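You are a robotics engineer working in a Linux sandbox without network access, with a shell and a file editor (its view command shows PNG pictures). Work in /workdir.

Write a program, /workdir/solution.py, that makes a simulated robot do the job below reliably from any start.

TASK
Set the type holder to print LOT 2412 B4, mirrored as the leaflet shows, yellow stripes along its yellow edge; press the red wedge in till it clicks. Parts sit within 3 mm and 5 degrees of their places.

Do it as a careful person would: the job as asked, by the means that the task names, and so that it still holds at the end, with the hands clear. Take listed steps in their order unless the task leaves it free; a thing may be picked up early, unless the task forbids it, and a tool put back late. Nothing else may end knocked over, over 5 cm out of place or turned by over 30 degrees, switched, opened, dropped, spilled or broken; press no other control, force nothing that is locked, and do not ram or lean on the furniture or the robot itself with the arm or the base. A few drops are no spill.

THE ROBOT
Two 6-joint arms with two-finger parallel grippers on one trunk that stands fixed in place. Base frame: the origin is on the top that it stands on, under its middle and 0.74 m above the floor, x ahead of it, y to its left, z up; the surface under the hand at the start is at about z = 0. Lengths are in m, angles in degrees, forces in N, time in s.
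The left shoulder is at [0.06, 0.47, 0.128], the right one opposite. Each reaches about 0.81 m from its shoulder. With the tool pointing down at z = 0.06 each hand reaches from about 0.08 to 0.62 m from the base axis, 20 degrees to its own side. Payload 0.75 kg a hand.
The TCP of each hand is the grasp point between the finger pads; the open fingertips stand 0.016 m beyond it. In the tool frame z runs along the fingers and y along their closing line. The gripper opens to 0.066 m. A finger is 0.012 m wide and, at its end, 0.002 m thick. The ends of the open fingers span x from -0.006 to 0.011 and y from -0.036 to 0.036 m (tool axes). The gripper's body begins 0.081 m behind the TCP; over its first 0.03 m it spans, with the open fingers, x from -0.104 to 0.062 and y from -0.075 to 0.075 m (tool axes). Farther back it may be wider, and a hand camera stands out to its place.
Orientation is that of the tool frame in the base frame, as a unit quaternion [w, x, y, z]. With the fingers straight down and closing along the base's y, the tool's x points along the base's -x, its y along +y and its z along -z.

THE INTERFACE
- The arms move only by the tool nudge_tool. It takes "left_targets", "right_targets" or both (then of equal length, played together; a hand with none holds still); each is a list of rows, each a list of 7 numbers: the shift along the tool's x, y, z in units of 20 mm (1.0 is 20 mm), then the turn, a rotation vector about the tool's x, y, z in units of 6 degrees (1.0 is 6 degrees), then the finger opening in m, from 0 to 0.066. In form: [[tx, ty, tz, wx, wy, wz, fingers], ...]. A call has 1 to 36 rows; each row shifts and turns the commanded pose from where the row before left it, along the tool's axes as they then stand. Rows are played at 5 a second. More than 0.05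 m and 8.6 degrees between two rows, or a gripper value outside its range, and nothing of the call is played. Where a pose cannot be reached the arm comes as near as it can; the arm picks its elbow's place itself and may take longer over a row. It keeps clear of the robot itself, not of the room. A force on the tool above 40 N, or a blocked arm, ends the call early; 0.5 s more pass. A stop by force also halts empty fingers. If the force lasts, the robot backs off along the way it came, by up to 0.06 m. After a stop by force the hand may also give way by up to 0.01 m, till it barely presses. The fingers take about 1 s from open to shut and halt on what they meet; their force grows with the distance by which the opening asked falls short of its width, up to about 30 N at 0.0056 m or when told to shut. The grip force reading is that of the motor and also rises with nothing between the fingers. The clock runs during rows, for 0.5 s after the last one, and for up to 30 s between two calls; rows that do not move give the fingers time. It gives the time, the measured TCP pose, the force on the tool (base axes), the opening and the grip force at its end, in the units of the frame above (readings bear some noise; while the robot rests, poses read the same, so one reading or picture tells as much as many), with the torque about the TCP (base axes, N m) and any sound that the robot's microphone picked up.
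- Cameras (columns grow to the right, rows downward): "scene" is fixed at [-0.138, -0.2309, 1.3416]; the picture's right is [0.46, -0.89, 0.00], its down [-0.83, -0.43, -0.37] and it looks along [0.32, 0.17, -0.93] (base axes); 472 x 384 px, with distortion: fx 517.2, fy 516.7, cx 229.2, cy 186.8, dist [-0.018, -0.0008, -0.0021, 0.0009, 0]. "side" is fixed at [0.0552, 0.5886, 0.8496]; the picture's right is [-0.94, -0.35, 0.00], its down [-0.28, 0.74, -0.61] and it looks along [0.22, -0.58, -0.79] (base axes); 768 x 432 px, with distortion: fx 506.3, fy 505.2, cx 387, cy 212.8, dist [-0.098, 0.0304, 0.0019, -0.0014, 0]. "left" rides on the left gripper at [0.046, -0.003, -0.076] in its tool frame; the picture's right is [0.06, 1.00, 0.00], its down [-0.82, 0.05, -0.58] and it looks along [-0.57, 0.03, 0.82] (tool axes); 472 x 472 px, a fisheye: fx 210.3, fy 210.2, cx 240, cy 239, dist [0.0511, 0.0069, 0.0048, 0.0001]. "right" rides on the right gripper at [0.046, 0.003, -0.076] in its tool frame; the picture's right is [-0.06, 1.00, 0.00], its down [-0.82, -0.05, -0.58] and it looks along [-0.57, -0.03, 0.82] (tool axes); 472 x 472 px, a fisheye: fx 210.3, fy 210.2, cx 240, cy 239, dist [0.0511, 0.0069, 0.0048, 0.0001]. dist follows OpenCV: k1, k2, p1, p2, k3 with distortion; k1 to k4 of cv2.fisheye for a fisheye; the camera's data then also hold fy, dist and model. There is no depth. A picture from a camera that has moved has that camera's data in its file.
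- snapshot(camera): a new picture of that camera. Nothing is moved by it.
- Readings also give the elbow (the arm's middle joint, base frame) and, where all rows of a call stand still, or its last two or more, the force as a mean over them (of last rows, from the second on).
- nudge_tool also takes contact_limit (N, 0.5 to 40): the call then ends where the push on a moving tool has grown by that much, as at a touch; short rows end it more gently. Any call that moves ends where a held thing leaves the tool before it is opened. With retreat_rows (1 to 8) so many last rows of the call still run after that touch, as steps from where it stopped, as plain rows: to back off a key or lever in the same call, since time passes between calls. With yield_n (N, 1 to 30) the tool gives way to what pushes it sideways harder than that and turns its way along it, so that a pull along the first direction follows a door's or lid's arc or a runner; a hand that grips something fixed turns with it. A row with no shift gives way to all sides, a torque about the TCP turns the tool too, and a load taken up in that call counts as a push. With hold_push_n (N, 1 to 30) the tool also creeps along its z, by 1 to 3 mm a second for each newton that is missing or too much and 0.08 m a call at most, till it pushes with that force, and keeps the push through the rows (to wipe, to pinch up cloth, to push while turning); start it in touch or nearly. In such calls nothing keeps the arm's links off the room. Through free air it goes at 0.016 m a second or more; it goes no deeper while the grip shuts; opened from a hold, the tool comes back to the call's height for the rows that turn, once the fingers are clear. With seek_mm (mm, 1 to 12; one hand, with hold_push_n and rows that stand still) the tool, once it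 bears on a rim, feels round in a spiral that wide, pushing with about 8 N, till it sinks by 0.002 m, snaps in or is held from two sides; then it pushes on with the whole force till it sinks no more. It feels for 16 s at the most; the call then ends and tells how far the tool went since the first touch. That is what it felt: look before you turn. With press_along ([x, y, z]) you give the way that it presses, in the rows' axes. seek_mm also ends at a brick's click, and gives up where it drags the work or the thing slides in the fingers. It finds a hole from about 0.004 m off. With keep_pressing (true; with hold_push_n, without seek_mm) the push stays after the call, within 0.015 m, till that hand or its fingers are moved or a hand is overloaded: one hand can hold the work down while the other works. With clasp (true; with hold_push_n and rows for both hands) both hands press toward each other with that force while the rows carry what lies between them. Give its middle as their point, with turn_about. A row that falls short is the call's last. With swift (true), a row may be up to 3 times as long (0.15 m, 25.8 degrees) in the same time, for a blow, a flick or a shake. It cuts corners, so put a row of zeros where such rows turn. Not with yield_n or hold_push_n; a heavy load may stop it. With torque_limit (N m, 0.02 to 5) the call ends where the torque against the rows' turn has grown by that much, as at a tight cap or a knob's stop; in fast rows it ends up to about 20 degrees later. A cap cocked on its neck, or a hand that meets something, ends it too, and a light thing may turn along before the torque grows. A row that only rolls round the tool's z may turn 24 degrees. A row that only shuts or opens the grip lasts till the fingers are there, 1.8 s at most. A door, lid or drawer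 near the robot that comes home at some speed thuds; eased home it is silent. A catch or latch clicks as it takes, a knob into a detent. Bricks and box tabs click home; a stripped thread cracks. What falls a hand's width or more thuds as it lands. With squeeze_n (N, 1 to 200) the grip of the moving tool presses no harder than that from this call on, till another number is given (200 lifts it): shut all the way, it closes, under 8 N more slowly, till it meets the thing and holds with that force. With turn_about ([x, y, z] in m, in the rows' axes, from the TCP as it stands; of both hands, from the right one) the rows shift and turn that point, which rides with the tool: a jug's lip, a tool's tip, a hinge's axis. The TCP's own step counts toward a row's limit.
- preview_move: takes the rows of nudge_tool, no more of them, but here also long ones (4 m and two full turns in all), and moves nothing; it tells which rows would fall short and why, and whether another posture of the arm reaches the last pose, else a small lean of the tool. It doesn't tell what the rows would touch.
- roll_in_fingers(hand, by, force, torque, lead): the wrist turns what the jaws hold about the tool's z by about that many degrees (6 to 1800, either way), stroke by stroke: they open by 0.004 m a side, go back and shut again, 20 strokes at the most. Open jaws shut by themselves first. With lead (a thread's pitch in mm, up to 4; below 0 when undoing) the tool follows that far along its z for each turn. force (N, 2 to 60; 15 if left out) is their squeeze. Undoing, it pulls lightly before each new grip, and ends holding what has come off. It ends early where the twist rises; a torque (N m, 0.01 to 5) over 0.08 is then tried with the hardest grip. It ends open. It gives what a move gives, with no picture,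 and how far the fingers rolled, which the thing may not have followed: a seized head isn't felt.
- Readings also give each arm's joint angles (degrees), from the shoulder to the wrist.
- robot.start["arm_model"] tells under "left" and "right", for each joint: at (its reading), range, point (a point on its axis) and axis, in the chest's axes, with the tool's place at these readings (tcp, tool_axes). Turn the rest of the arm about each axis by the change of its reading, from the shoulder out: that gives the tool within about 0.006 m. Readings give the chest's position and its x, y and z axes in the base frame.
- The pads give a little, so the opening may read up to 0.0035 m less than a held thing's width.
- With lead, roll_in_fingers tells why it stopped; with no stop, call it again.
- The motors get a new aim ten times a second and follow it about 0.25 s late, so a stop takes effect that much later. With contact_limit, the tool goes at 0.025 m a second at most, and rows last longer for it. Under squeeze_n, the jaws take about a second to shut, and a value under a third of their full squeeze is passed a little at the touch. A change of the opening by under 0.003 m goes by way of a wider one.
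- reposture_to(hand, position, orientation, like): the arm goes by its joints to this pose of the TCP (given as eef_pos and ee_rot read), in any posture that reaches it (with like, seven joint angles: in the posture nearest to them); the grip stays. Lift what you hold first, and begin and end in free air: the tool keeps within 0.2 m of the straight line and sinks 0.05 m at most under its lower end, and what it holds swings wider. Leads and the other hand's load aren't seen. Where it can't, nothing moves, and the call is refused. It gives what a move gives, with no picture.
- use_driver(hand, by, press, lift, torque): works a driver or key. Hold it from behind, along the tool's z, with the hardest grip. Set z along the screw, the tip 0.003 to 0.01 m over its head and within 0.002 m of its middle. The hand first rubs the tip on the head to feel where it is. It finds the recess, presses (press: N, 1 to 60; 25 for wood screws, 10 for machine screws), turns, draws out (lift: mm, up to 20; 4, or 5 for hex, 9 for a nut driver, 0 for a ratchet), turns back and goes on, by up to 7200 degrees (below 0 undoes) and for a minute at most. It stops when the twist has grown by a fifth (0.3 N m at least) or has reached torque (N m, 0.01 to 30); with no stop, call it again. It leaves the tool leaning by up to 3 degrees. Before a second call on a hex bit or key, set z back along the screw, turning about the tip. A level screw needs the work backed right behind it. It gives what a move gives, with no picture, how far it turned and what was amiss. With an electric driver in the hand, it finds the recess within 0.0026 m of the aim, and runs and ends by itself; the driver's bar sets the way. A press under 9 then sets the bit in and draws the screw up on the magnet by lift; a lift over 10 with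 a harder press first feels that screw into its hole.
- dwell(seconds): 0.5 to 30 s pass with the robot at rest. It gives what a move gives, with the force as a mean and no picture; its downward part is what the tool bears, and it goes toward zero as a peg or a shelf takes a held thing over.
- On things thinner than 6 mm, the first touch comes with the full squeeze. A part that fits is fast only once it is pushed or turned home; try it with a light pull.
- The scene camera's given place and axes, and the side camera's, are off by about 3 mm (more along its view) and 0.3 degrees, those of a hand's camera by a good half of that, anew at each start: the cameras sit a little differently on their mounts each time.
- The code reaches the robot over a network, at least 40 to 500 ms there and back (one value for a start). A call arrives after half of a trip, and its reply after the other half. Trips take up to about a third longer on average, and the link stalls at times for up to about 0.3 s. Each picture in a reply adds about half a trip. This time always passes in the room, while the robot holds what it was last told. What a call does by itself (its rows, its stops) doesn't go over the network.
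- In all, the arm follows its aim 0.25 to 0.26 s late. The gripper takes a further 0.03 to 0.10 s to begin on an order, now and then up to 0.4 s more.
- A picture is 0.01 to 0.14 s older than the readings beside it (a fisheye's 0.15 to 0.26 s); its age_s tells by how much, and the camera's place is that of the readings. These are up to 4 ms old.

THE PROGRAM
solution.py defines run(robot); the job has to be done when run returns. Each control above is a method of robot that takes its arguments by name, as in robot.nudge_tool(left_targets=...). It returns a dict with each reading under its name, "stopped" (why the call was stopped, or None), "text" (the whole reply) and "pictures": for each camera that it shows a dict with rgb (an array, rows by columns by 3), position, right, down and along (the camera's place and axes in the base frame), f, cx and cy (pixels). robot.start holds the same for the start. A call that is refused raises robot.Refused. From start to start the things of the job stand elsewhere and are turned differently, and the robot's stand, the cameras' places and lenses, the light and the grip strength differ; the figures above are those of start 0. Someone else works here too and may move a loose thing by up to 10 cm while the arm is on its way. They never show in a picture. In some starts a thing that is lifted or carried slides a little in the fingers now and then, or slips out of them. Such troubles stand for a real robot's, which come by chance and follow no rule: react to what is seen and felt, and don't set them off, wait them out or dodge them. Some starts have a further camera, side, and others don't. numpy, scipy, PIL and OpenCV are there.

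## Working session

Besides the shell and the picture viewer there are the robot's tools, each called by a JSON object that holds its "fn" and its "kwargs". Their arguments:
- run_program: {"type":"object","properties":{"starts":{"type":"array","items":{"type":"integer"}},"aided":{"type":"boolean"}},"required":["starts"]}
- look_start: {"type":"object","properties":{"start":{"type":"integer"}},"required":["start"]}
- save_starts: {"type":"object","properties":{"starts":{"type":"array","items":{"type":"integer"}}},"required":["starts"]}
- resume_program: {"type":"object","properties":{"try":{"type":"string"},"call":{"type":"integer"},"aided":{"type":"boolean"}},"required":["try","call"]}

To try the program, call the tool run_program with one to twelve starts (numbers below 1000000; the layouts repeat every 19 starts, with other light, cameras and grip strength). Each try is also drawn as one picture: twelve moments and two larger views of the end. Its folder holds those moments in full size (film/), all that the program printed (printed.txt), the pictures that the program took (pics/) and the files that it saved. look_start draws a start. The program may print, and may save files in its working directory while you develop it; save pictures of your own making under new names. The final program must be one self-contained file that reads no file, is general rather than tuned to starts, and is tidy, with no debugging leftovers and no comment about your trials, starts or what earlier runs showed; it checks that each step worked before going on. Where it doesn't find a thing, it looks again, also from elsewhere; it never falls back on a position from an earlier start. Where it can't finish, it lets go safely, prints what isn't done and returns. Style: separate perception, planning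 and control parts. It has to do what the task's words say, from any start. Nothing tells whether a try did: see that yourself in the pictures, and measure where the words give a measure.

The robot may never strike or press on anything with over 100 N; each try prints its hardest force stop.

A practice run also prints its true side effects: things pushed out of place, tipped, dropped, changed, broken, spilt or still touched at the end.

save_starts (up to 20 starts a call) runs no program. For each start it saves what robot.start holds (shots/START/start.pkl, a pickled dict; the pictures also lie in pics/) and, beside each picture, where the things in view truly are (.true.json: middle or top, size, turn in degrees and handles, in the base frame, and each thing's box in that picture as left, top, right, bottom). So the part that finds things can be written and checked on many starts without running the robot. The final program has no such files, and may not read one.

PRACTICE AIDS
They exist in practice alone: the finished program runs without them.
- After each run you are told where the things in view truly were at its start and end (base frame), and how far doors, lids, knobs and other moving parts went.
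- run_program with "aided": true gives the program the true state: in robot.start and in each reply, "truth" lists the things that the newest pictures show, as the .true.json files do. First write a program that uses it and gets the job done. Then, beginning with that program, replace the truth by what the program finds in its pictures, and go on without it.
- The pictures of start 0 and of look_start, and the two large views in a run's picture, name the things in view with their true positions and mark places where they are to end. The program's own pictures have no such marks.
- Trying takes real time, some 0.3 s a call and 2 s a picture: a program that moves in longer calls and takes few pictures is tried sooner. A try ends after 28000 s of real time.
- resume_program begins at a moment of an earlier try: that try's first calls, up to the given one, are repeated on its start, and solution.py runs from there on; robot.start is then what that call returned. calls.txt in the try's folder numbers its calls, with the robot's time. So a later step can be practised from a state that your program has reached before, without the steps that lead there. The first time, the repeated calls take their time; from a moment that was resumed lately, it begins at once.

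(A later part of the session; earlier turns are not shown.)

View /workdir/v/a.png

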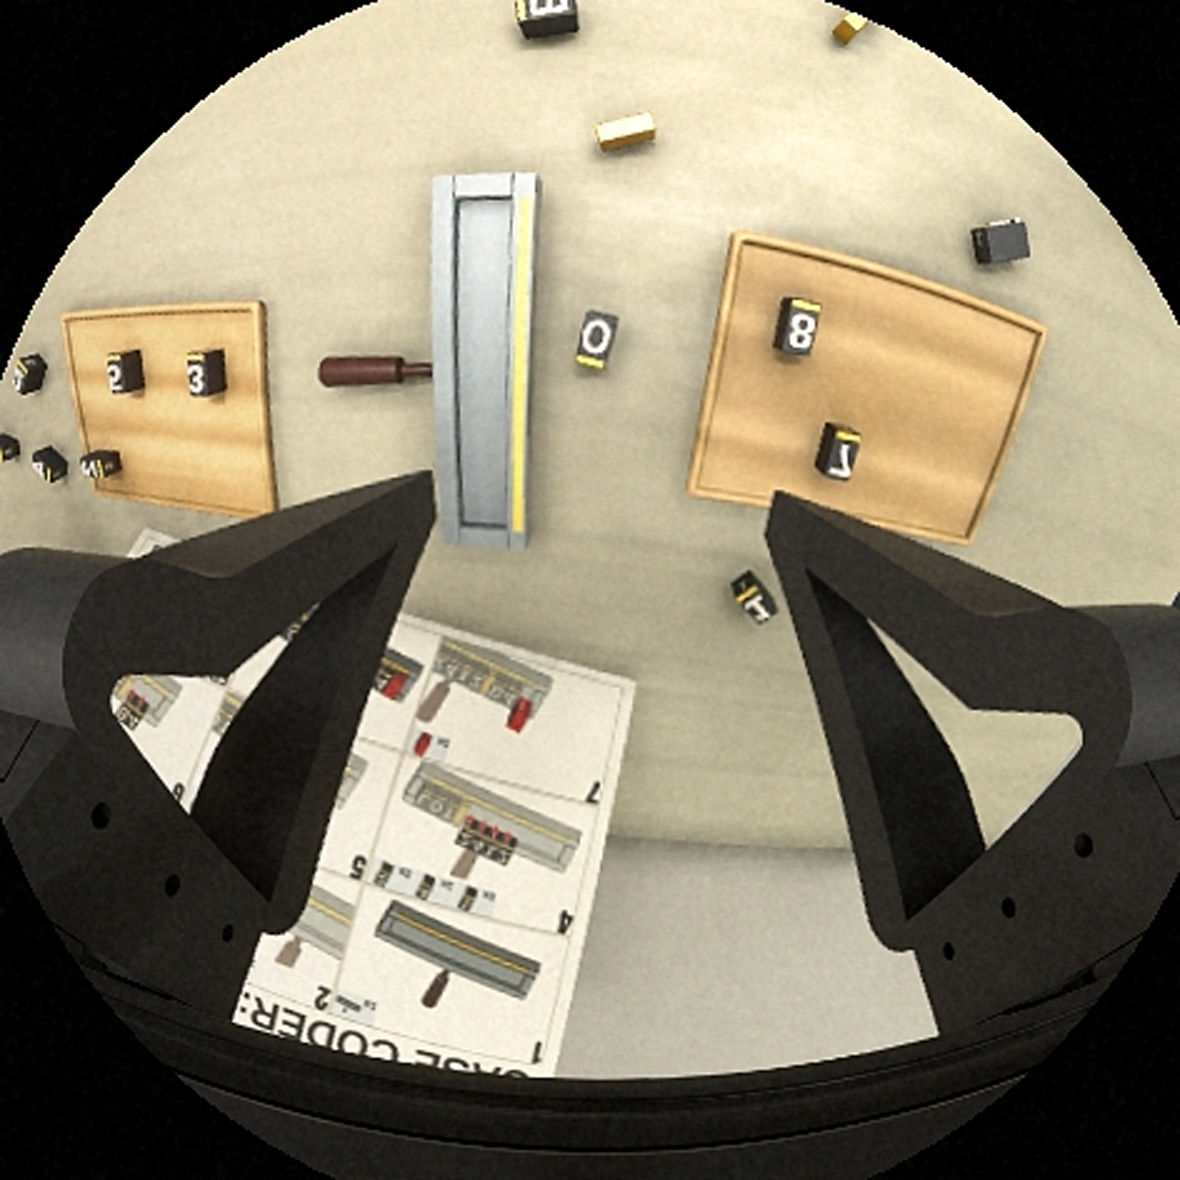

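View /workdir/v/m0.png

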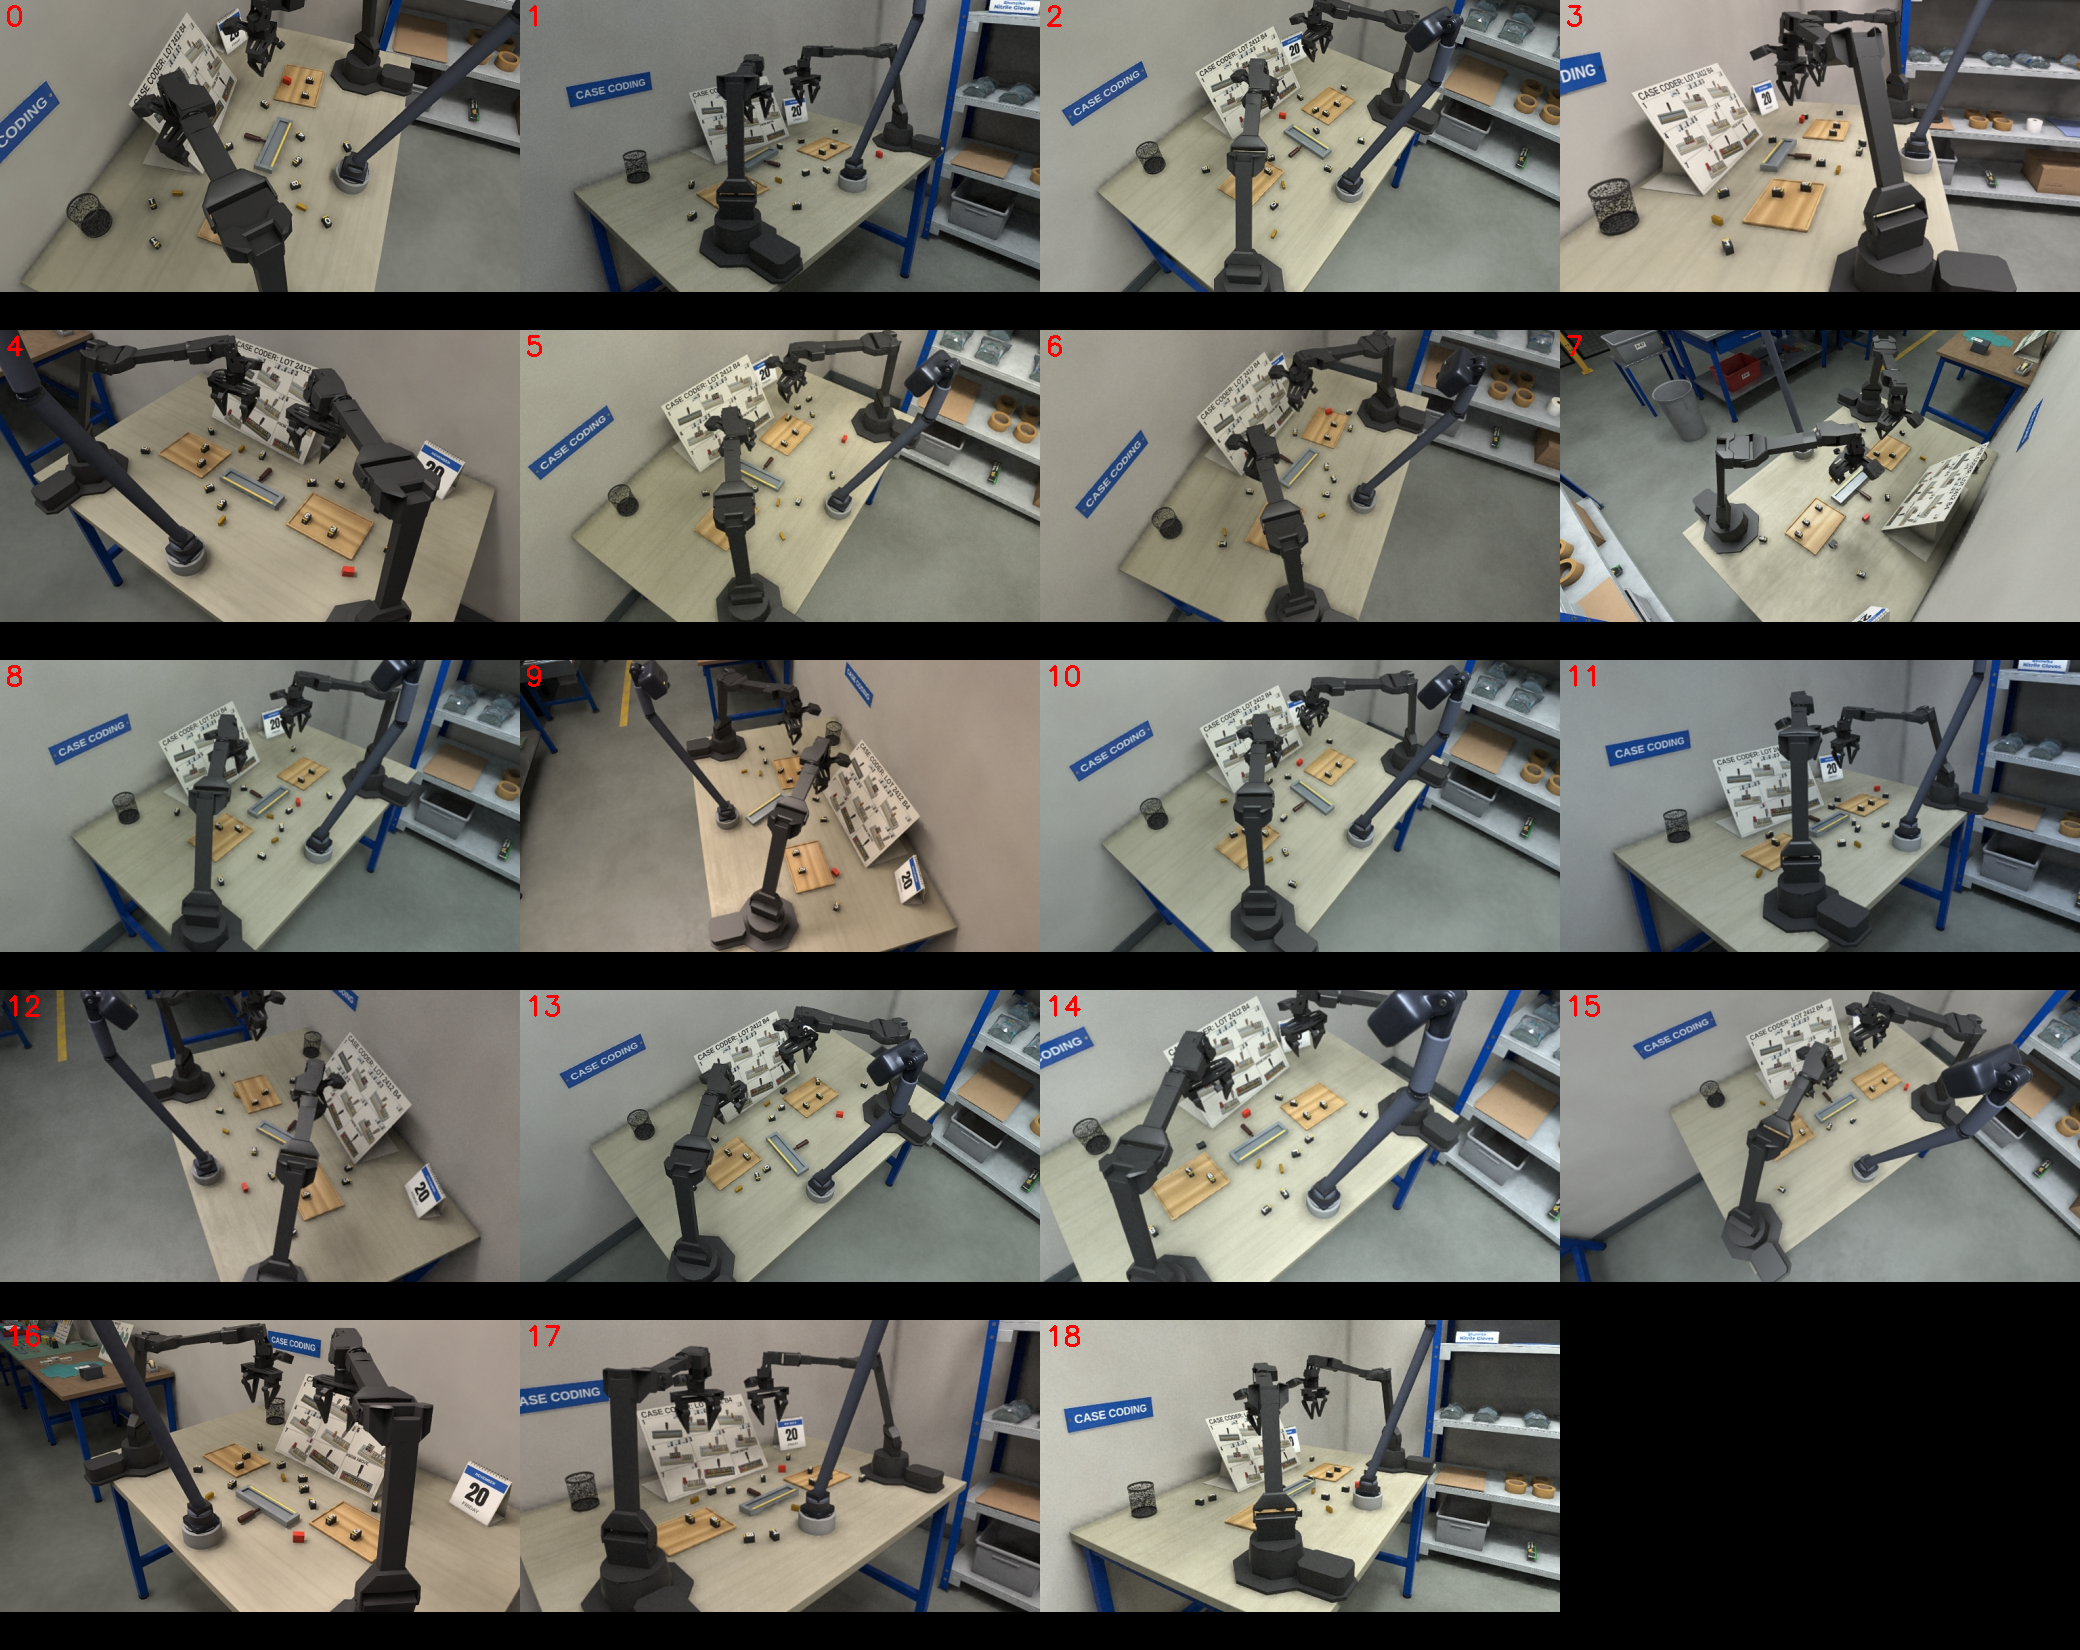

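```bash
cd /workdir; mkdir -p exp; cat > exp/base.py <<'E'
import numpy as np, pickle, time, os, sys
from scipy.spatial.transform import Rotation as Rot
def quat2R(q): return Rot.from_quat([q[1],q[2],q[3],q[0]]).as_matrix()
def R2quat(R):
    q=Rot.from_matrix(R).as_quat(); return [q[3],q[0],q[1],q[2]]
DOWN=np.diag([-1.,1,-1])
def Rz(a): return Rot.from_euler('z',a,degrees=True).as_matrix()
def Ry(a): return Rot.from_euler('y',a,degrees=True).as_matrix()
def Rx(a): return Rot.from_euler('x',a,degrees=True).as_matrix()
LOG=[]
def rec(tag,r,**k):
    d=dict(r); d['tag']=tag; d.update(k); LOG.append(d); return r
def save():
    pickle.dump(LOG,open('log.pkl','wb'))
class Arm:
    def __init__(s,robot,h):
        s.robot=robot; s.h=h; s.last=robot.start
        s.p=np.array(robot.start[h+'_eef_pos']); s.R=quat2R(robot.start[h+'_ee_rot']); s.w=0.066
    def rows(s,p,R,w=None,step=0.03,ang=7,n=None):
        w=s.w if w is None else w
        rv=Rot.from_matrix(s.R.T@R).as_rotvec()
        n=n or int(max(1,np.ceil(np.linalg.norm(p-s.p)/step),np.ceil(np.degrees(np.linalg.norm(rv))/ang)))
        out=[]; d=(np.array(p)-s.p)/n; Rc=s.R
        for i in range(n):
            out.append([*(Rc.T@d/0.02),*(np.degrees(rv/n)/6),w]); Rc=Rc@Rot.from_rotvec(rv/n).as_matrix()
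        s.p=np.array(p,float); s.R=R; s.w=w
        return [[float(x) for x in r] for r in out]
    def go(s,p,R=None,w=None,tag='go',still=0,step=0.03,ang=7,n=None,**k):
        rows=s.rows(np.array(p,float),s.R if R is None else R,w,step,ang,n)+[[0,0,0,0,0,0,s.w]]*still
        for i in range(0,len(rows),36):
            t=time.time()
            r=s.robot.nudge_tool(**{s.h+'_targets':rows[i:i+36]},**k)
            s.last=rec(tag,r,cmd_p=s.p.copy(),cmd_R=s.R.copy(),hand=s.h,wall=time.time()-t)
        return r
    def err(s):
        r=s.last
        return (np.array(r[s.h+'_eef_pos'])-s.p)*1000, np.degrees(Rot.from_matrix(quat2R(r[s.h+'_ee_rot'])@s.R.T).as_rotvec())
    def show(s,tag=''):
        e,a=s.err(); r=s.last
        print(tag,'t',r['t'],'err',np.round(e,1),np.round(a,2),'F',r[s.h+'_ft_force'],'w',r[s.h+'_width'],r[s.h+'_finger_force'],'q',r[s.h+'_joint angles'],r['stopped'])
    def snap(s,tag='snap',cam=None):
        t=time.time()
        r=s.robot.snapshot(camera=cam or s.h)
        return rec(tag,r,hand=s.h,wall=time.time()-t,state=s.last if 'pictures' not in s.last or not s.last['pictures'] else None)
E
cat exp/base.py > solution.py; cat >> solution.py <<'E'
def run(robot):
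    print(os.getcwd(), os.listdir('.'), os.path.exists('/workdir/exp/base.py'), os.cpu_count(), sys.version)
    print([a for a in dir(robot) if not a.startswith('_')])
    rec('start',robot.start)
    A=Arm(robot,'right'); B=Arm(robot,'left')
    r=A.go(A.p); print(r['text']); print({k:type(v) for k,v in r.items()}, list(r['pictures']), LOG[-1]['wall']); A.show('zero')
    A.go(A.p); A.show('zero')
    r=A.snap(); print(r['text'], list(r), LOG[-1]['wall'])
    print(robot.preview_move(right_targets=[[0,20,0,0,0,0,0.066]])['text'])
    B.go([0.25,0.40,0.22],DOWN); B.show('B')
    A.go([0.25,-0.04,0.15],DOWN); A.show('a')
    r=rec('dwell',robot.dwell(seconds=1)); A.last=r; A.show('dwell')
    A.snap()
    A.go(A.p); A.show('zero')
    A.go(A.p); A.show('zero')
    for ax in range(3):
        for sg in (1,-1):
            for i in range(8):
                d=np.zeros(3); d[ax]=sg*0.001
                A.go(A.p+d); A.show(f'step{ax}{sg}')
    A.go([0.27,-0.04,0.07],DOWN,still=2); A.show('b'); A.snap()
    A.go([0.27,-0.04,0.07],Rz(90)@DOWN,still=2); A.show('c'); A.snap()
    A.go([0.33,-0.04,0.12],Ry(-25)@DOWN,still=2); A.show('c'); A.snap()
    A.go([0.40,-0.05,0.17],Ry(-35)@DOWN,still=2); A.show('c'); A.snap()
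    A.snap(cam='scene')
    save()
E
```

```text
(no output)
```

{"fn": "run_program", "kwargs": {"starts": [0], "aided": true}}

```text
start 0: the program ran to its end; ended at 78 s after 67 calls; force stops 0; side effects: none; picture: runs/003_start0/film.png
truly, at the start (base frame, m): type holder middle [0.285, -0.04, 0.011], turned -90.0 degrees; letter l type middle [0.034, -0.108, 0.011], turned 39.0 degrees; letter o type middle [0.032, 0.159, 0.011], turned 46.0 degrees; letter t type middle [0.493, 0.275, 0.011], turned -134.0 degrees; brass space middle [0.107, 0.139, 0.009], turned 82.0 degrees; figure two type middle [0.335, -0.19, 0.011], turned -111.0 degrees; figure four type middle [0.182, -0.097, 0.011], turned 58.0 degrees; figure one type middle [0.426, 0.372, 0.011], turned -110.0 degrees; figure two type middle [0.162, 0.0, 0.011], turned 155.0 degrees; brass space middle [0.445, 0.22, 0.009], turned 109.0 degrees; letter b type middle [0.143, 0.08, 0.011], turned -50.0 degrees; figure four type middle [0.378, 0.021, 0.011], turned 142.0 degrees; lock wedge middle [0.3, -0.325, 0.018], turned -104.0 degrees; figure seven type middle [0.293, 0.195, 0.016], turned -90.0 degrees; type case middle [0.262, 0.215, 0.005], turned -90.0 degrees; figure eight type middle [0.231, 0.155, 0.016], turned -90.0 degrees
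truly, at the end (base frame, m): type holder middle [0.327, -0.084, 0.011], turned -90.0 degrees; letter l type middle [0.034, -0.108, 0.011], turned 39.0 degrees; letter o type middle [0.032, 0.159, 0.011], turned 46.0 degrees; letter t type middle [0.493, 0.275, 0.011], turned -134.0 degrees; brass space middle [0.107, 0.139, 0.009], turned 82.0 degrees; figure two type middle [0.335, -0.19, 0.011], turned -111.0 degrees; figure four type middle [0.182, -0.097, 0.011], turned 58.0 degrees; figure one type middle [0.426, 0.372, 0.011], turned -110.0 degrees; figure two type middle [0.162, 0.0, 0.011], turned 155.0 degrees; brass space middle [0.445, 0.22, 0.009], turned 109.0 degrees; letter b type middle [0.143, 0.08, 0.011], turned -50.0 degrees; figure four type middle [0.378, 0.021, 0.011], turned 142.0 degrees; lock wedge middle [0.3, -0.325, 0.018], turned -104.0 degrees; leaflet middle [0.537, -0.056, 0.133], turned -81.0 degrees; type case middle [0.262, 0.215, 0.005], turned -90.0 degrees; figure seven type middle [0.293, 0.195, 0.016], turned -90.0 degrees
2, 0.0, 72.4, -0.1, 84.6, 66.4] None
step21 t 49.5 err [-1.   0.7 -9.7] [-1.26  0.34 -0.11] F [-0.2, 1.6, -0.8] w 0.0661 0.1 q [66.4, 24.2, 0.0, 72.4, -0.1, 84.8, 66.4] None
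step21 t 50.6 err [ -0.9   0.7 -10.4] [-1.26  0.34 -0.11] F [0.6, 2.0, -1.3] w 0.0661 0.0 q [66.4, 24.1, 0.0, 72.4, -0.1, 84.8, 66.4] None
step21 t 51.7 err [ -1.1   0.1 -10.5] [-1.49  0.46 -0.11] F [-0.2, -0.2, -1.2] w 0.0661 0.0 q [66.3, 24.1, 0.0, 72.3, -0.1, 85.2, 66.4] None
step21 t 52.8 err [ -1.1  -0.1 -11.1] [-1.49  0.46 -0.11] F [-0.1, 0.4, -1.6] w 0.0661 0.1 q [66.3, 24.1, 0.0, 72.2, -0.1, 85.2, 66.4] None
step21 t 53.8 err [ -1.2  -0.7 -11.6] [-1.6   0.46 -0.11] F [-1.3, -0.9, -1.5] w 0.0661 0.1 q [66.3, 24.1, 0.0, 72.1, -0.1, 85.5, 66.4] None
step21 t 54.9 err [ -1.1  -0.8 -12.1] [-1.6   0.46 -0.11] F [-0.9, -1.5, -1.7] w 0.0661 0.1 q [66.3, 24.0, 0.0, 72.1, -0.1, 85.6, 66.4] None
step2-1 t 56.0 err [ -0.9  -0.5 -10.4] [-1.49  0.46 -0.11] F [-1.0, -1.4, -1.9] w 0.0661 0.1 q [66.3, 24.0, 0.0, 72.0, -0.1, 85.6, 66.4] None
step2-1 t 57.0 err [-0.8 -0.3 -8.9] [-1.49  0.46 -0.11] F [-0.2, 0.8, 0.0] w 0.0661 0.1 q [66.3, 24.0, 0.0, 72.0, -0.1, 85.6, 66.4] None
step2-1 t 58.1 err [-0.5 -0.3 -7.5] [-1.38  0.34 -0.11] F [0.3, 1.9, -0.5] w 0.0661 0.0 q [66.3, 24.0, 0.0, 71.9, -0.1, 85.6, 66.3] None
step2-1 t 59.2 err [-0.2  0.8 -6.6] [-1.15  0.34 -0.11] F [0.9, 2.5, 0.4] w 0.0661 0.2 q [66.3, 24.0, 0.0, 71.9, -0.1, 85.2, 66.3] None
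step2-1 t 60.3 err [ 0.   1.1 -5.6] [-1.03  0.23 -0.11] F [1.7, 2.8, 1.6] w 0.0661 0.1 q [66.3, 23.9, 0.0, 72.0, -0.1, 85.1, 66.3] None
step2-1 t 61.4 err [ 0.   1.1 -4.6] [-0.92  0.23 -0.11] F [0.9, 2.7, 0.9] w 0.0661 0.0 q [66.3, 23.9, 0.0, 72.0, -0.1, 85.0, 66.3] None
step2-1 t 62.4 err [ 0.1  1.3 -3.7] [-0.8   0.23 -0.11] F [0.9, 3.8, 0.8] w 0.0661 0.0 q [66.3, 23.9, 0.0, 72.0, -0.1, 84.8, 66.3] None
step2-1 t 63.5 err [ 0.1  1.3 -2.8] [-0.8   0.23 -0.11] F [0.9, 2.3, 0.6] w 0.0661 0.0 q [66.3, 23.9, 0.0, 72.1, -0.1, 84.8, 66.3] None
b t 65.4 err [-0.5  1.4  5.2] [ 0.34 -0.34 -0.11] F [-0.1, 1.0, 1.6] w 0.0661 0.0 q [64.2, 27.7, 0.0, 79.9, -0.1, 72.0, 64.2] None
c t 69.8 err [-0.1 -0.3  2.3] [-0.08 -0.24 -0.16] F [-1.0, -0.3, 0.4] w 0.0661 0.3 q [64.0, 27.9, 0.0, 80.2, -0.2, 71.9, -25.8] None
c t 74.4 err [-1.4 -2.4 -1.3] [-0.52  0.04  0.24] F [-1.0, -3.5, -1.1] w 0.0661 0.0 q [66.7, 24.1, 0.0, 80.8, -25.1, 67.1, 74.7] None
c t 76.8 err [-3.6 -1.3  1. ] [0.11 0.34 0.03] F [-1.7, -4.4, 0.0] w 0.0661 0.0 q [62.0, 24.1, 0.0, 74.0, -32.8, 67.6, 71.0] None
```

```bash
cd /workdir; ls runs/003_start0 runs/003_start0/*/; cut -c1-330 runs/003_start0/printed.txt | head -85; head -8 runs/003_start0/calls.txt | cut -c1-200
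```

```text
runs/003_start0:
calls.txt
film
film.png
log.pkl
pics
printed.txt
solution.py

runs/003_start0/film/:
00_0s.png
01_6s.png
02_16s.png
03_22s.png
04_27s.png
05_38s.png
06_43s.png
07_54s.png
08_59s.png
09_65s.png
10_78s.png
11_78s.png

runs/003_start0/pics/:
000_left.json
000_left.png
000_right.json
000_right.png
000_scene.json
000_scene.png
000_side.json
000_side.png
003_right.json
003_right.png
009_right.json
009_right.png
072_right.json
072_right.png
074_right.json
074_right.png
077_right.json
077_right.png
079_right.json
079_right.png
080_scene.json
080_scene.png
/workdir/runs/003_start0 ['.link', 'solution.py', 'printed.txt', 'pics'] True 2 3.13.15 (main, Aug  5 2026, 12:25:43) [GCC 15.3.0]
['Refused', 'start']
t: 1.0
left_eef_pos: [0.37, 0.1957, 0.2159]
left_ee_rot: [-0.004, 0.0, 1.0, 0.004]
left_ft_force: [-0.6, 1.0, 0.1]
left_mean force: [-0.5, 0.57, -0.57]
left_ft_torque: [-0.06, 0.0, -0.03]
left_width: 0.0661
left_finger_force: 0.1
left_joint angles: [41.5, 11.1, 0.0, 78.0, 0.0, 91.6, 41.4]
left_elbow: [0.1472, 0.393, 0.4109]
right_eef_pos: [0.3221, -0.1463, 0.2149]
right_ee_rot: [-0.004, -0.001, 1.0, -0.005]
right_ft_force: [-1.0, -0.9, -1.0]
right_mean force: [-0.52, -0.39, -0.67]
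right_ft_torque: [0.04, -0.07, 0.01]
right_width: 0.0661
right_finger_force: 0.0
right_joint angles: [51.0, 11.7, 0.0, 77.3, 0.0, 91.7, 50.8]
right_elbow: [0.135, -0.377, 0.4099]
right joints allow a turn about the tool's z of: [120.0, -220.0]
chest position: [0.0001, -0.0001, 0.1278]
chest axes: [[1.0, 0.0, 0.0], [0.0, 1.0, 0.0], [0.0, 0.0, 1.0]]
{'stopped': <class 'NoneType'>, 'text': <class 'str'>, 't': <class 'float'>, 'left_eef_pos': <class 'list'>, 'left_ee_rot': <class 'list'>, 'left_ft_force': <class 'list'>, 'left_mean force': <class 'list'>, 'left_ft_torque': <class 'list'>, 'left_width': <class 'float'>, 'left_finger_force': <class 'float'>, 'left_joint angles'
zero t 1.0 err [0.  0.  0.1] [0. 0. 0.] F [-1.0, -0.9, -1.0] w 0.0661 0.0 q [51.0, 11.7, 0.0, 77.3, 0.0, 91.7, 50.8] None
zero t 2.0 err [0.  0.  0.1] [0. 0. 0.] F [0.0, -0.7, -0.3] w 0.0661 0.1 q [51.0, 11.7, 0.0, 77.3, 0.0, 91.8, 50.8] None
taken ['stopped', 'text', 'taken', 'truth', 'pictures'] 1.0982635021209717
right hand would fall short: row 1 (row 1: the arm is stretched; short by 0.262 m and 0.0 degrees; no clear posture reaches the last pose from here)
B t 5.5 err [ 2.1 -1.3 -0.4] [-0.11  0.    0.  ] F [3.2, -1.3, 1.1] w 0.0661 0.0 q [20.2, -29.4, 0.0, 119.3, 0.1, 90.0, 20.1] None
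a t 7.4 err [-1.7 -4.7  3.3] [-0.46  0.11  0.  ] F [-2.9, -4.3, 0.2] w 0.0661 0.0 q [66.1, 22.2, 0.0, 73.6, 0.0, 84.6, 66.1] None
dwell t 9.3 err [-1.4 -3.4  3.4] [-0.23  0.    0.  ] F [-1.8, -4.0, -0.3] w 0.0661 0.1 q [66.2, 22.3, 0.0, 73.5, 0.0, 84.5, 66.1] None
zero t 10.9 err [-1.3 -3.1  3.5] [-0.23  0.    0.  ] F [-2.2, -2.3, 0.6] w 0.0661 0.0 q [66.2, 22.3, 0.0, 73.4, 0.0, 84.5, 66.1] None
zero t 12.0 err [-1.3 -2.9  3.5] [-0.23  0.    0.  ] F [-1.3, -2.0, -0.8] w 0.0661 0.1 q [66.2, 22.3, 0.0, 73.4, 0.0, 84.5, 66.1] None
step01 t 13.0 err [-1.8 -1.8  2.6] [-0.23  0.    0.  ] F [-1.8, -4.3, -1.2] w 0.0661 0.1 q [66.2, 22.6, 0.0, 73.1, 0.0, 84.5, 66.1] None
step01 t 14.1 err [-2.3 -1.6  2.4] [-0.11  0.    0.  ] F [-1.6, -3.1, -1.4] w 0.0661 0.0 q [66.1, 22.6, 0.0, 73.0, 0.0, 84.5, 66.1] None
step01 t 15.2 err [-2.3 -0.7  2.7] [-0.11 -0.11 -0.11] F [-2.2, -4.1, -0.4] w 0.0661 0.1 q [66.1, 22.8, 0.0, 72.7, 0.0, 84.5, 66.1] None
step01 t 16.3 err [-2.3 -0.9  3. ] [-0.11 -0.11 -0.11] F [-1.4, -5.0, -2.0] w 0.0661 0.1 q [66.0, 22.9, 0.0, 72.5, 0.0, 84.6, 66.0] None
step01 t 17.3 err [-2.2 -1.   2.3] [-0.11  0.   -0.11] F [-1.7, -4.1, -1.2] w 0.0661 0.0 q [65.8, 23.0, 0.0, 72.5, 0.0, 84.6, 65.9] None
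step01 t 18.4 err [-2.  -0.8  2.7] [-0.11 -0.11 -0.11] F [-2.3, -4.5, -2.5] w 0.0661 0.0 q [65.7, 23.1, 0.0, 72.4, 0.0, 84.6, 65.8] None
step01 t 19.5 err [-2.4 -0.7  2.2] [-0.11 -0.11 -0.11] F [-2.0, -4.2, -0.3] w 0.0661 0.2 q [65.6, 23.2, 0.0, 72.3, 0.0, 84.6, 65.7] None
step01 t 20.6 err [-2.6 -0.6  2.5] [ 0.   -0.11 -0.11] F [-2.2, -3.9, -1.9] w 0.0661 0.1 q [65.6, 23.2, 0.0, 72.1, -0.1, 84.7, 65.6] None
step0-1 t 21.6 err [-1.5 -0.5  2.6] [ 0.   -0.11 -0.11] F [-1.0, -0.7, 0.1] w 0.0661 0.0 q [65.5, 23.3, 0.0, 72.0, -0.1, 84.7, 65.6] None
step0-1 t 22.7 err [-0.4 -0.5  2.5] [ 0.   -0.11 -0.11] F [-0.1, -0.9, 0.7] w 0.0661 0.0 q [65.5, 23.3, 0.0, 72.0, -0.1, 84.7, 65.6] None
step0-1 t 23.8 err [ 0.6 -0.4  2.4] [ 0.   -0.11 -0.11] F [0.6, -1.2, -0.4] w 0.0661 0.0 q [65.5, 23.3, 0.0, 72.0, -0.1, 84.7, 65.6] None
step0-1 t 24.9 err [ 1.5 -0.4  2.3] [-0.11 -0.11 -0.11] F [0.4, 0.3, 0.8] w 0.0661 0.2 q [65.6, 23.3, 0.0, 72.0, -0.1, 84.7, 65.6] None
step0-1 t 25.9 err [1.  0.3 2.1] [-0.11 -0.11  0.  ] F [0.5, 1.2, 1.3] w 0.0661 0.0 q [65.7, 23.3, 0.0, 72.0, -0.1, 84.7, 65.7] None
step0-1 t 27.0 err [1.4 0.2 1.9] [-0.23 -0.11  0.  ] F [0.7, 1.8, 1.6] w 0.0661 0.0 q [65.8, 23.3, 0.0, 72.1, -0.1, 84.7, 65.8] None
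step0-1 t 28.1 err [ 1.7 -0.1  0.6] [-0.34  0.    0.  ] F [0.4, 2.4, 1.1] w 0.0661 0.0 q [65.9, 23.3, 0.0, 72.3, -0.1, 84.6, 65.9] None
step0-1 t 29.1 err [1.5 0.5 0.5] [-0.34  0.    0.  ] F [1.0, 2.4, 1.1] w 0.0661 0.0 q [66.1, 23.3, 0.0, 72.4, -0.1, 84.6, 66.0] None
step11 t 30.2 err [ 0.6 -0.5  0.3] [-0.34  0.    0.  ] F [0.4, -0.6, 0.5] w 0.0661 0.0 q [66.1, 23.3, 0.0, 72.4, -0.1, 84.6, 66.1] None
step11 t 31.3 err [ 0.6 -1.5  0.4] [-0.34  0.    0.  ] F [-0.7, -2.4, -0.6] w 0.0661 0.1 q [66.2, 23.3, 0.0, 72.4, -0.1, 84.6, 66.1] None
step11 t 32.4 err [ 0.5 -2.3  0.5] [-0.34  0.    0.  ] F [-1.0, -2.3, -1.0] w 0.0661 0.1 q [66.2, 23.3, 0.0, 72.3, -0.1, 84.6, 66.1] None
step11 t 33.5 err [ 1.  -2.5  1.9] [-0.11 -0.11  0.  ] F [-1.7, -5.1, -1.8] w 0.0661 0.0 q [66.2, 23.4, 0.0, 72.0, -0.1, 84.7, 66.2] None
step11 t 34.5 err [ 0.4 -2.4  2.5] [ 0.   -0.11  0.  ] F [-1.5, -4.9, -0.7] w 0.0661 0.0 q [66.3, 23.4, 0.0, 71.8, -0.1, 84.8, 66.2] None
step11 t 35.6 err [ 0.4 -1.3  2. ] [-0.11 -0.11  0.  ] F [-1.8, -4.6, -1.7] w 0.0661 0.0 q [66.4, 23.8, 0.0, 71.3, -0.1, 84.9, 66.3] None
step11 t 36.7 err [ 0.5 -1.4  2. ] [-0.11 -0.11  0.  ] F [-2.1, -4.3, -1.2] w 0.0661 0.0 q [66.4, 24.0, 0.0, 70.9, -0.1, 85.1, 66.4] None
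step11 t 37.7 err [ 0.6 -1.5  2.2] [-0.11 -0.11  0.  ] F [-2.5, -4.5, -0.9] w 0.0661 0.1 q [66.4, 24.2, 0.0, 70.6, -0.1, 85.2, 66.4] None
step1-1 t 38.8 err [ 0.6 -0.3  2.4] [-0.11 -0.11  0.  ] F [-1.2, -2.5, -0.9] w 0.0661 0.1 q [66.5, 24.3, 0.0, 70.5, -0.1, 85.2, 66.4] None
step1-1 t 39.9 err [0.6 0.8 2.4] [-0.11 -0.11  0.  ] F [1.0, 0.0, 0.9] w 0.0661 0.2 q [66.5, 24.3, 0.0, 70.5, -0.1, 85.2, 66.4] None
step1-1 t 41.0 err [0.5 1.7 2.2] [-0.11 -0.11  0.  ] F [0.5, 1.8, 1.1] w 0.0661 0.1 q [66.5, 24.3, 0.0, 70.5, -0.1, 85.2, 66.4] None
step1-1 t 42.0 err [ 0.1  1.7 -0.1] [-0.46  0.    0.  ] F [0.4, 2.4, 1.4] w 0.0661 0.1 q [66.5, 24.3, 0.0, 70.9, -0.1, 85.1, 66.4] None
step1-1 t 43.1 err [-0.3  1.5 -2. ] [-0.57  0.11  0.  ] F [2.2, 3.1, 1.2] w 0.0661 0.1 q [66.5, 24.3, 0.0, 71.3, -0.1, 85.0, 66.4] None
step1-1 t 44.2 err [-0.7  1.4 -4.1] [-0.8   0.23  0.  ] F [0.2, 3.9, 1.5] w 0.0661 0.1 q [66.5, 24.3, 0.0, 71.7, -0.1, 84.8, 66.4] None
step1-1 t 45.2 err [-1.   1.2 -6.5] [-1.03  0.34  0.  ] F [2.4, 4.6, 0.2] w 0.0661 0.0 q [66.4, 24.3, 0.0, 72.2, -0.1, 84.7, 66.4] None
step1-1 t 46.3 err [-1.   1.8 -6.9] [-1.03  0.34  0.  ] F [1.3, 3.7, 1.2] w 0.0661 0.1 q [66.4, 24.2, 0.0, 72.3, -0.1, 84.6, 66.4] None
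step21 t 47.4 err [-0.8  1.6 -7.8] [-1.03  0.34 -0.11] F [1.0, 2.0, 0.5] w 0.0661 0.1 q [66.4, 24.2, 0.0, 72.4, -0.1, 84.6, 66.4] None
step21 t 48.5 err [-0.7  1.5 -8.7] [-1.03  0.34 -0.11] F [0.3, 2.3, -0.5] w 0.0661 0.1 q [66.4, 24.2, 0.0, 72.4, -0.1, 84.6, 66.4] None
step21 t 49.5 err [-1.   0.7 -9.7] [-1.26  0.34 -0.11] F [-0.2, 1.6, -0.8] w 0.0661 0.1 q [66.4, 24.2, 0.0, 72.4, -0.1, 84.8, 66.4] None
step21 t 50.6 err [ -0.9   0.7 -10.4] [-1.26  0.34 -0.11] F [0.6, 2.0, -1.3] w 0.0661 0.0 q [66.4, 24.1, 0.0, 72.4, -0.1, 84.8, 66.4] None
step21 t 51.7 err [ -1.1   0.1 -10.5] [-1.49  0.46 -0.11] F [-0.2, -0.2, -1.2] w 0.0661 0.0 q [66.3, 24.1, 0.0, 72.3, -0.1, 85.2, 66.4] None
step21 t 52.8 err [ -1.1  -0.1 -11.1] [-1.49  0.46 -0.11] F [-0.1, 0.4, -1.6] w 0.0661 0.1 q [66.3, 24.1, 0.0, 72.2, -0.1, 85.2, 66.4] None
step21 t 53.8 err [ -1.2  -0.7 -11.6] [-1.6   0.46 -0.11] F [-1.3, -0.9, -1.5] w 0.0661 0.1 q [66.3, 24.1, 0.0, 72.1, -0.1, 85.5, 66.4] None
step21 t 54.9 err [ -1.1  -0.8 -12.1] [-1.6   0.46 -0.11] F [-0.9, -1.5, -1.7] w 0.0661 0.1 q [66.3, 24.0, 0.0, 72.1, -0.1, 85.6, 66.4] None
step2-1 t 56.0 err [ -0.9  -0.5 -10.4] [-1.49  0.46 -0.11] F [-1.0, -1.4, -1.9] w 0.0661 0.1 q [66.3, 24.0, 0.0, 72.0, -0.1, 85.6, 66.4] None
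step2-1 t 57.0 err [-0.8 -0.3 -8.9] [-1.49  0.46 -0.11] F [-0.2, 0.8, 0.0] w 0.0661 0.1 q [66.3, 24.0, 0.0, 72.0, -0.1, 85.6, 66.4] None
step2-1 t 58.1 err [-0.5 -0.3 -7.5] [-1.38  0.34 -0.11] F [0.3, 1.9, -0.5] w 0.0661 0.0 q [66.3, 24.0, 0.0, 71.9, -0.1, 85.6, 66.3] None
step2-1 t 59.2 err [-0.2  0.8 -6.6] [-1.15  0.34 -0.11] F [0.9, 2.5, 0.4] w 0.0661 0.2 q [66.3, 24.0, 0.0, 71.9, -0.1, 85.2, 66.3] None
step2-1 t 60.3 err [ 0.   1.1 -5.6] [-1.03  0.23 -0.11] F [1.7, 2.8, 1.6] w 0.0661 0.1 q [66.3, 23.9, 0.0, 72.0, -0.1, 85.1, 66.3] None
step2-1 t 61.4 err [ 0.   1.1 -4.6] [-0.92  0.23 -0.11] F [0.9, 2.7, 0.9] w 0.0661 0.0 q [66.3, 23.9, 0.0, 72.0, -0.1, 85.0, 66.3] None
step2-1 t 62.4 err [ 0.1  1.3 -3.7] [-0.8   0.23 -0.11] F [0.9, 3.8, 0.8] w 0.0661 0.0 q [66.3, 23.9, 0.0, 72.0, -0.1, 84.8, 66.3] None
step2-1 t 63.5 err [ 0.1  1.3 -2.8] [-0.8   0.23 -0.11] F [0.9, 2.3, 0.6] w 0.0661 0.0 q [66.3, 23.9, 0.0, 72.1, -0.1, 84.8, 66.3] None
b t 65.4 err [-0.5  1.4  5.2] [ 0.34 -0.34 -0.11] F [-0.1, 1.0, 1.6] w 0.0661 0.0 q [64.2, 27.7, 0.0, 79.9, -0.1, 72.0, 64.2] None
c t 69.8 err [-0.1 -0.3  2.3] [-0.08 -0.24 -0.16] F [-1.0, -0.3, 0.4] w 0.0661 0.3 q [64.0, 27.9, 0.0, 80.2, -0.2, 71.9, -25.8] None
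c t 74.4 err [-1.4 -2.4 -1.3] [-0.52  0.04  0.24] F [-1.0, -3.5, -1.1] w 0.0661 0.0 q [66.7, 24.1, 0.0, 80.8, -25.1, 67.1, 74.7] None
1 1.0 s nudge_tool
2 2.0 s nudge_tool
3 2.4 s snapshot
4 3.0 s preview_move
5 5.5 s nudge_tool
6 7.4 s nudge_tool
7 9.3 s dwell
8 9.6 s snapshot
```

View /workdir/runs/003_start0/film.png

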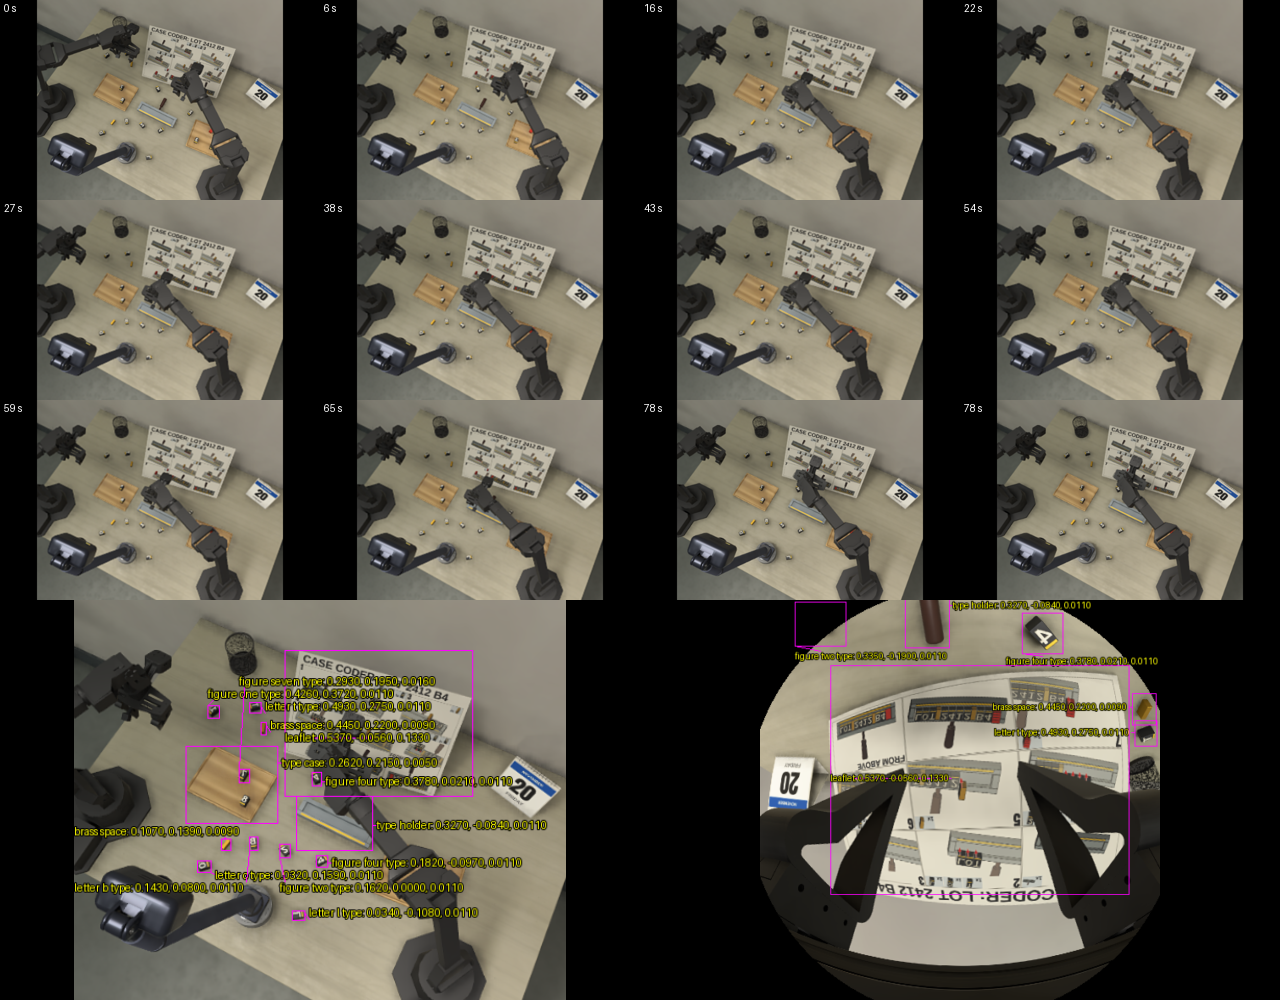

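```bash
cd /workdir; python3 - <<'E'
import cv2,numpy as np
d='runs/003_start0/pics/'
ims=[cv2.resize(cv2.imread(d+f),None,fx=2,fy=2,interpolation=cv2.INTER_CUBIC) for f in ('072_right.png','074_right.png')]
cv2.imwrite('v/a.png',np.hstack(ims))
im=cv2.imread(d+'079_right.png')[70:380,70:450]
cv2.imwrite('v/b.png',cv2.resize(im[::-1,::-1],None,fx=4,fy=4,interpolation=cv2.INTER_CUBIC))
E
```

```text
(no output)
```

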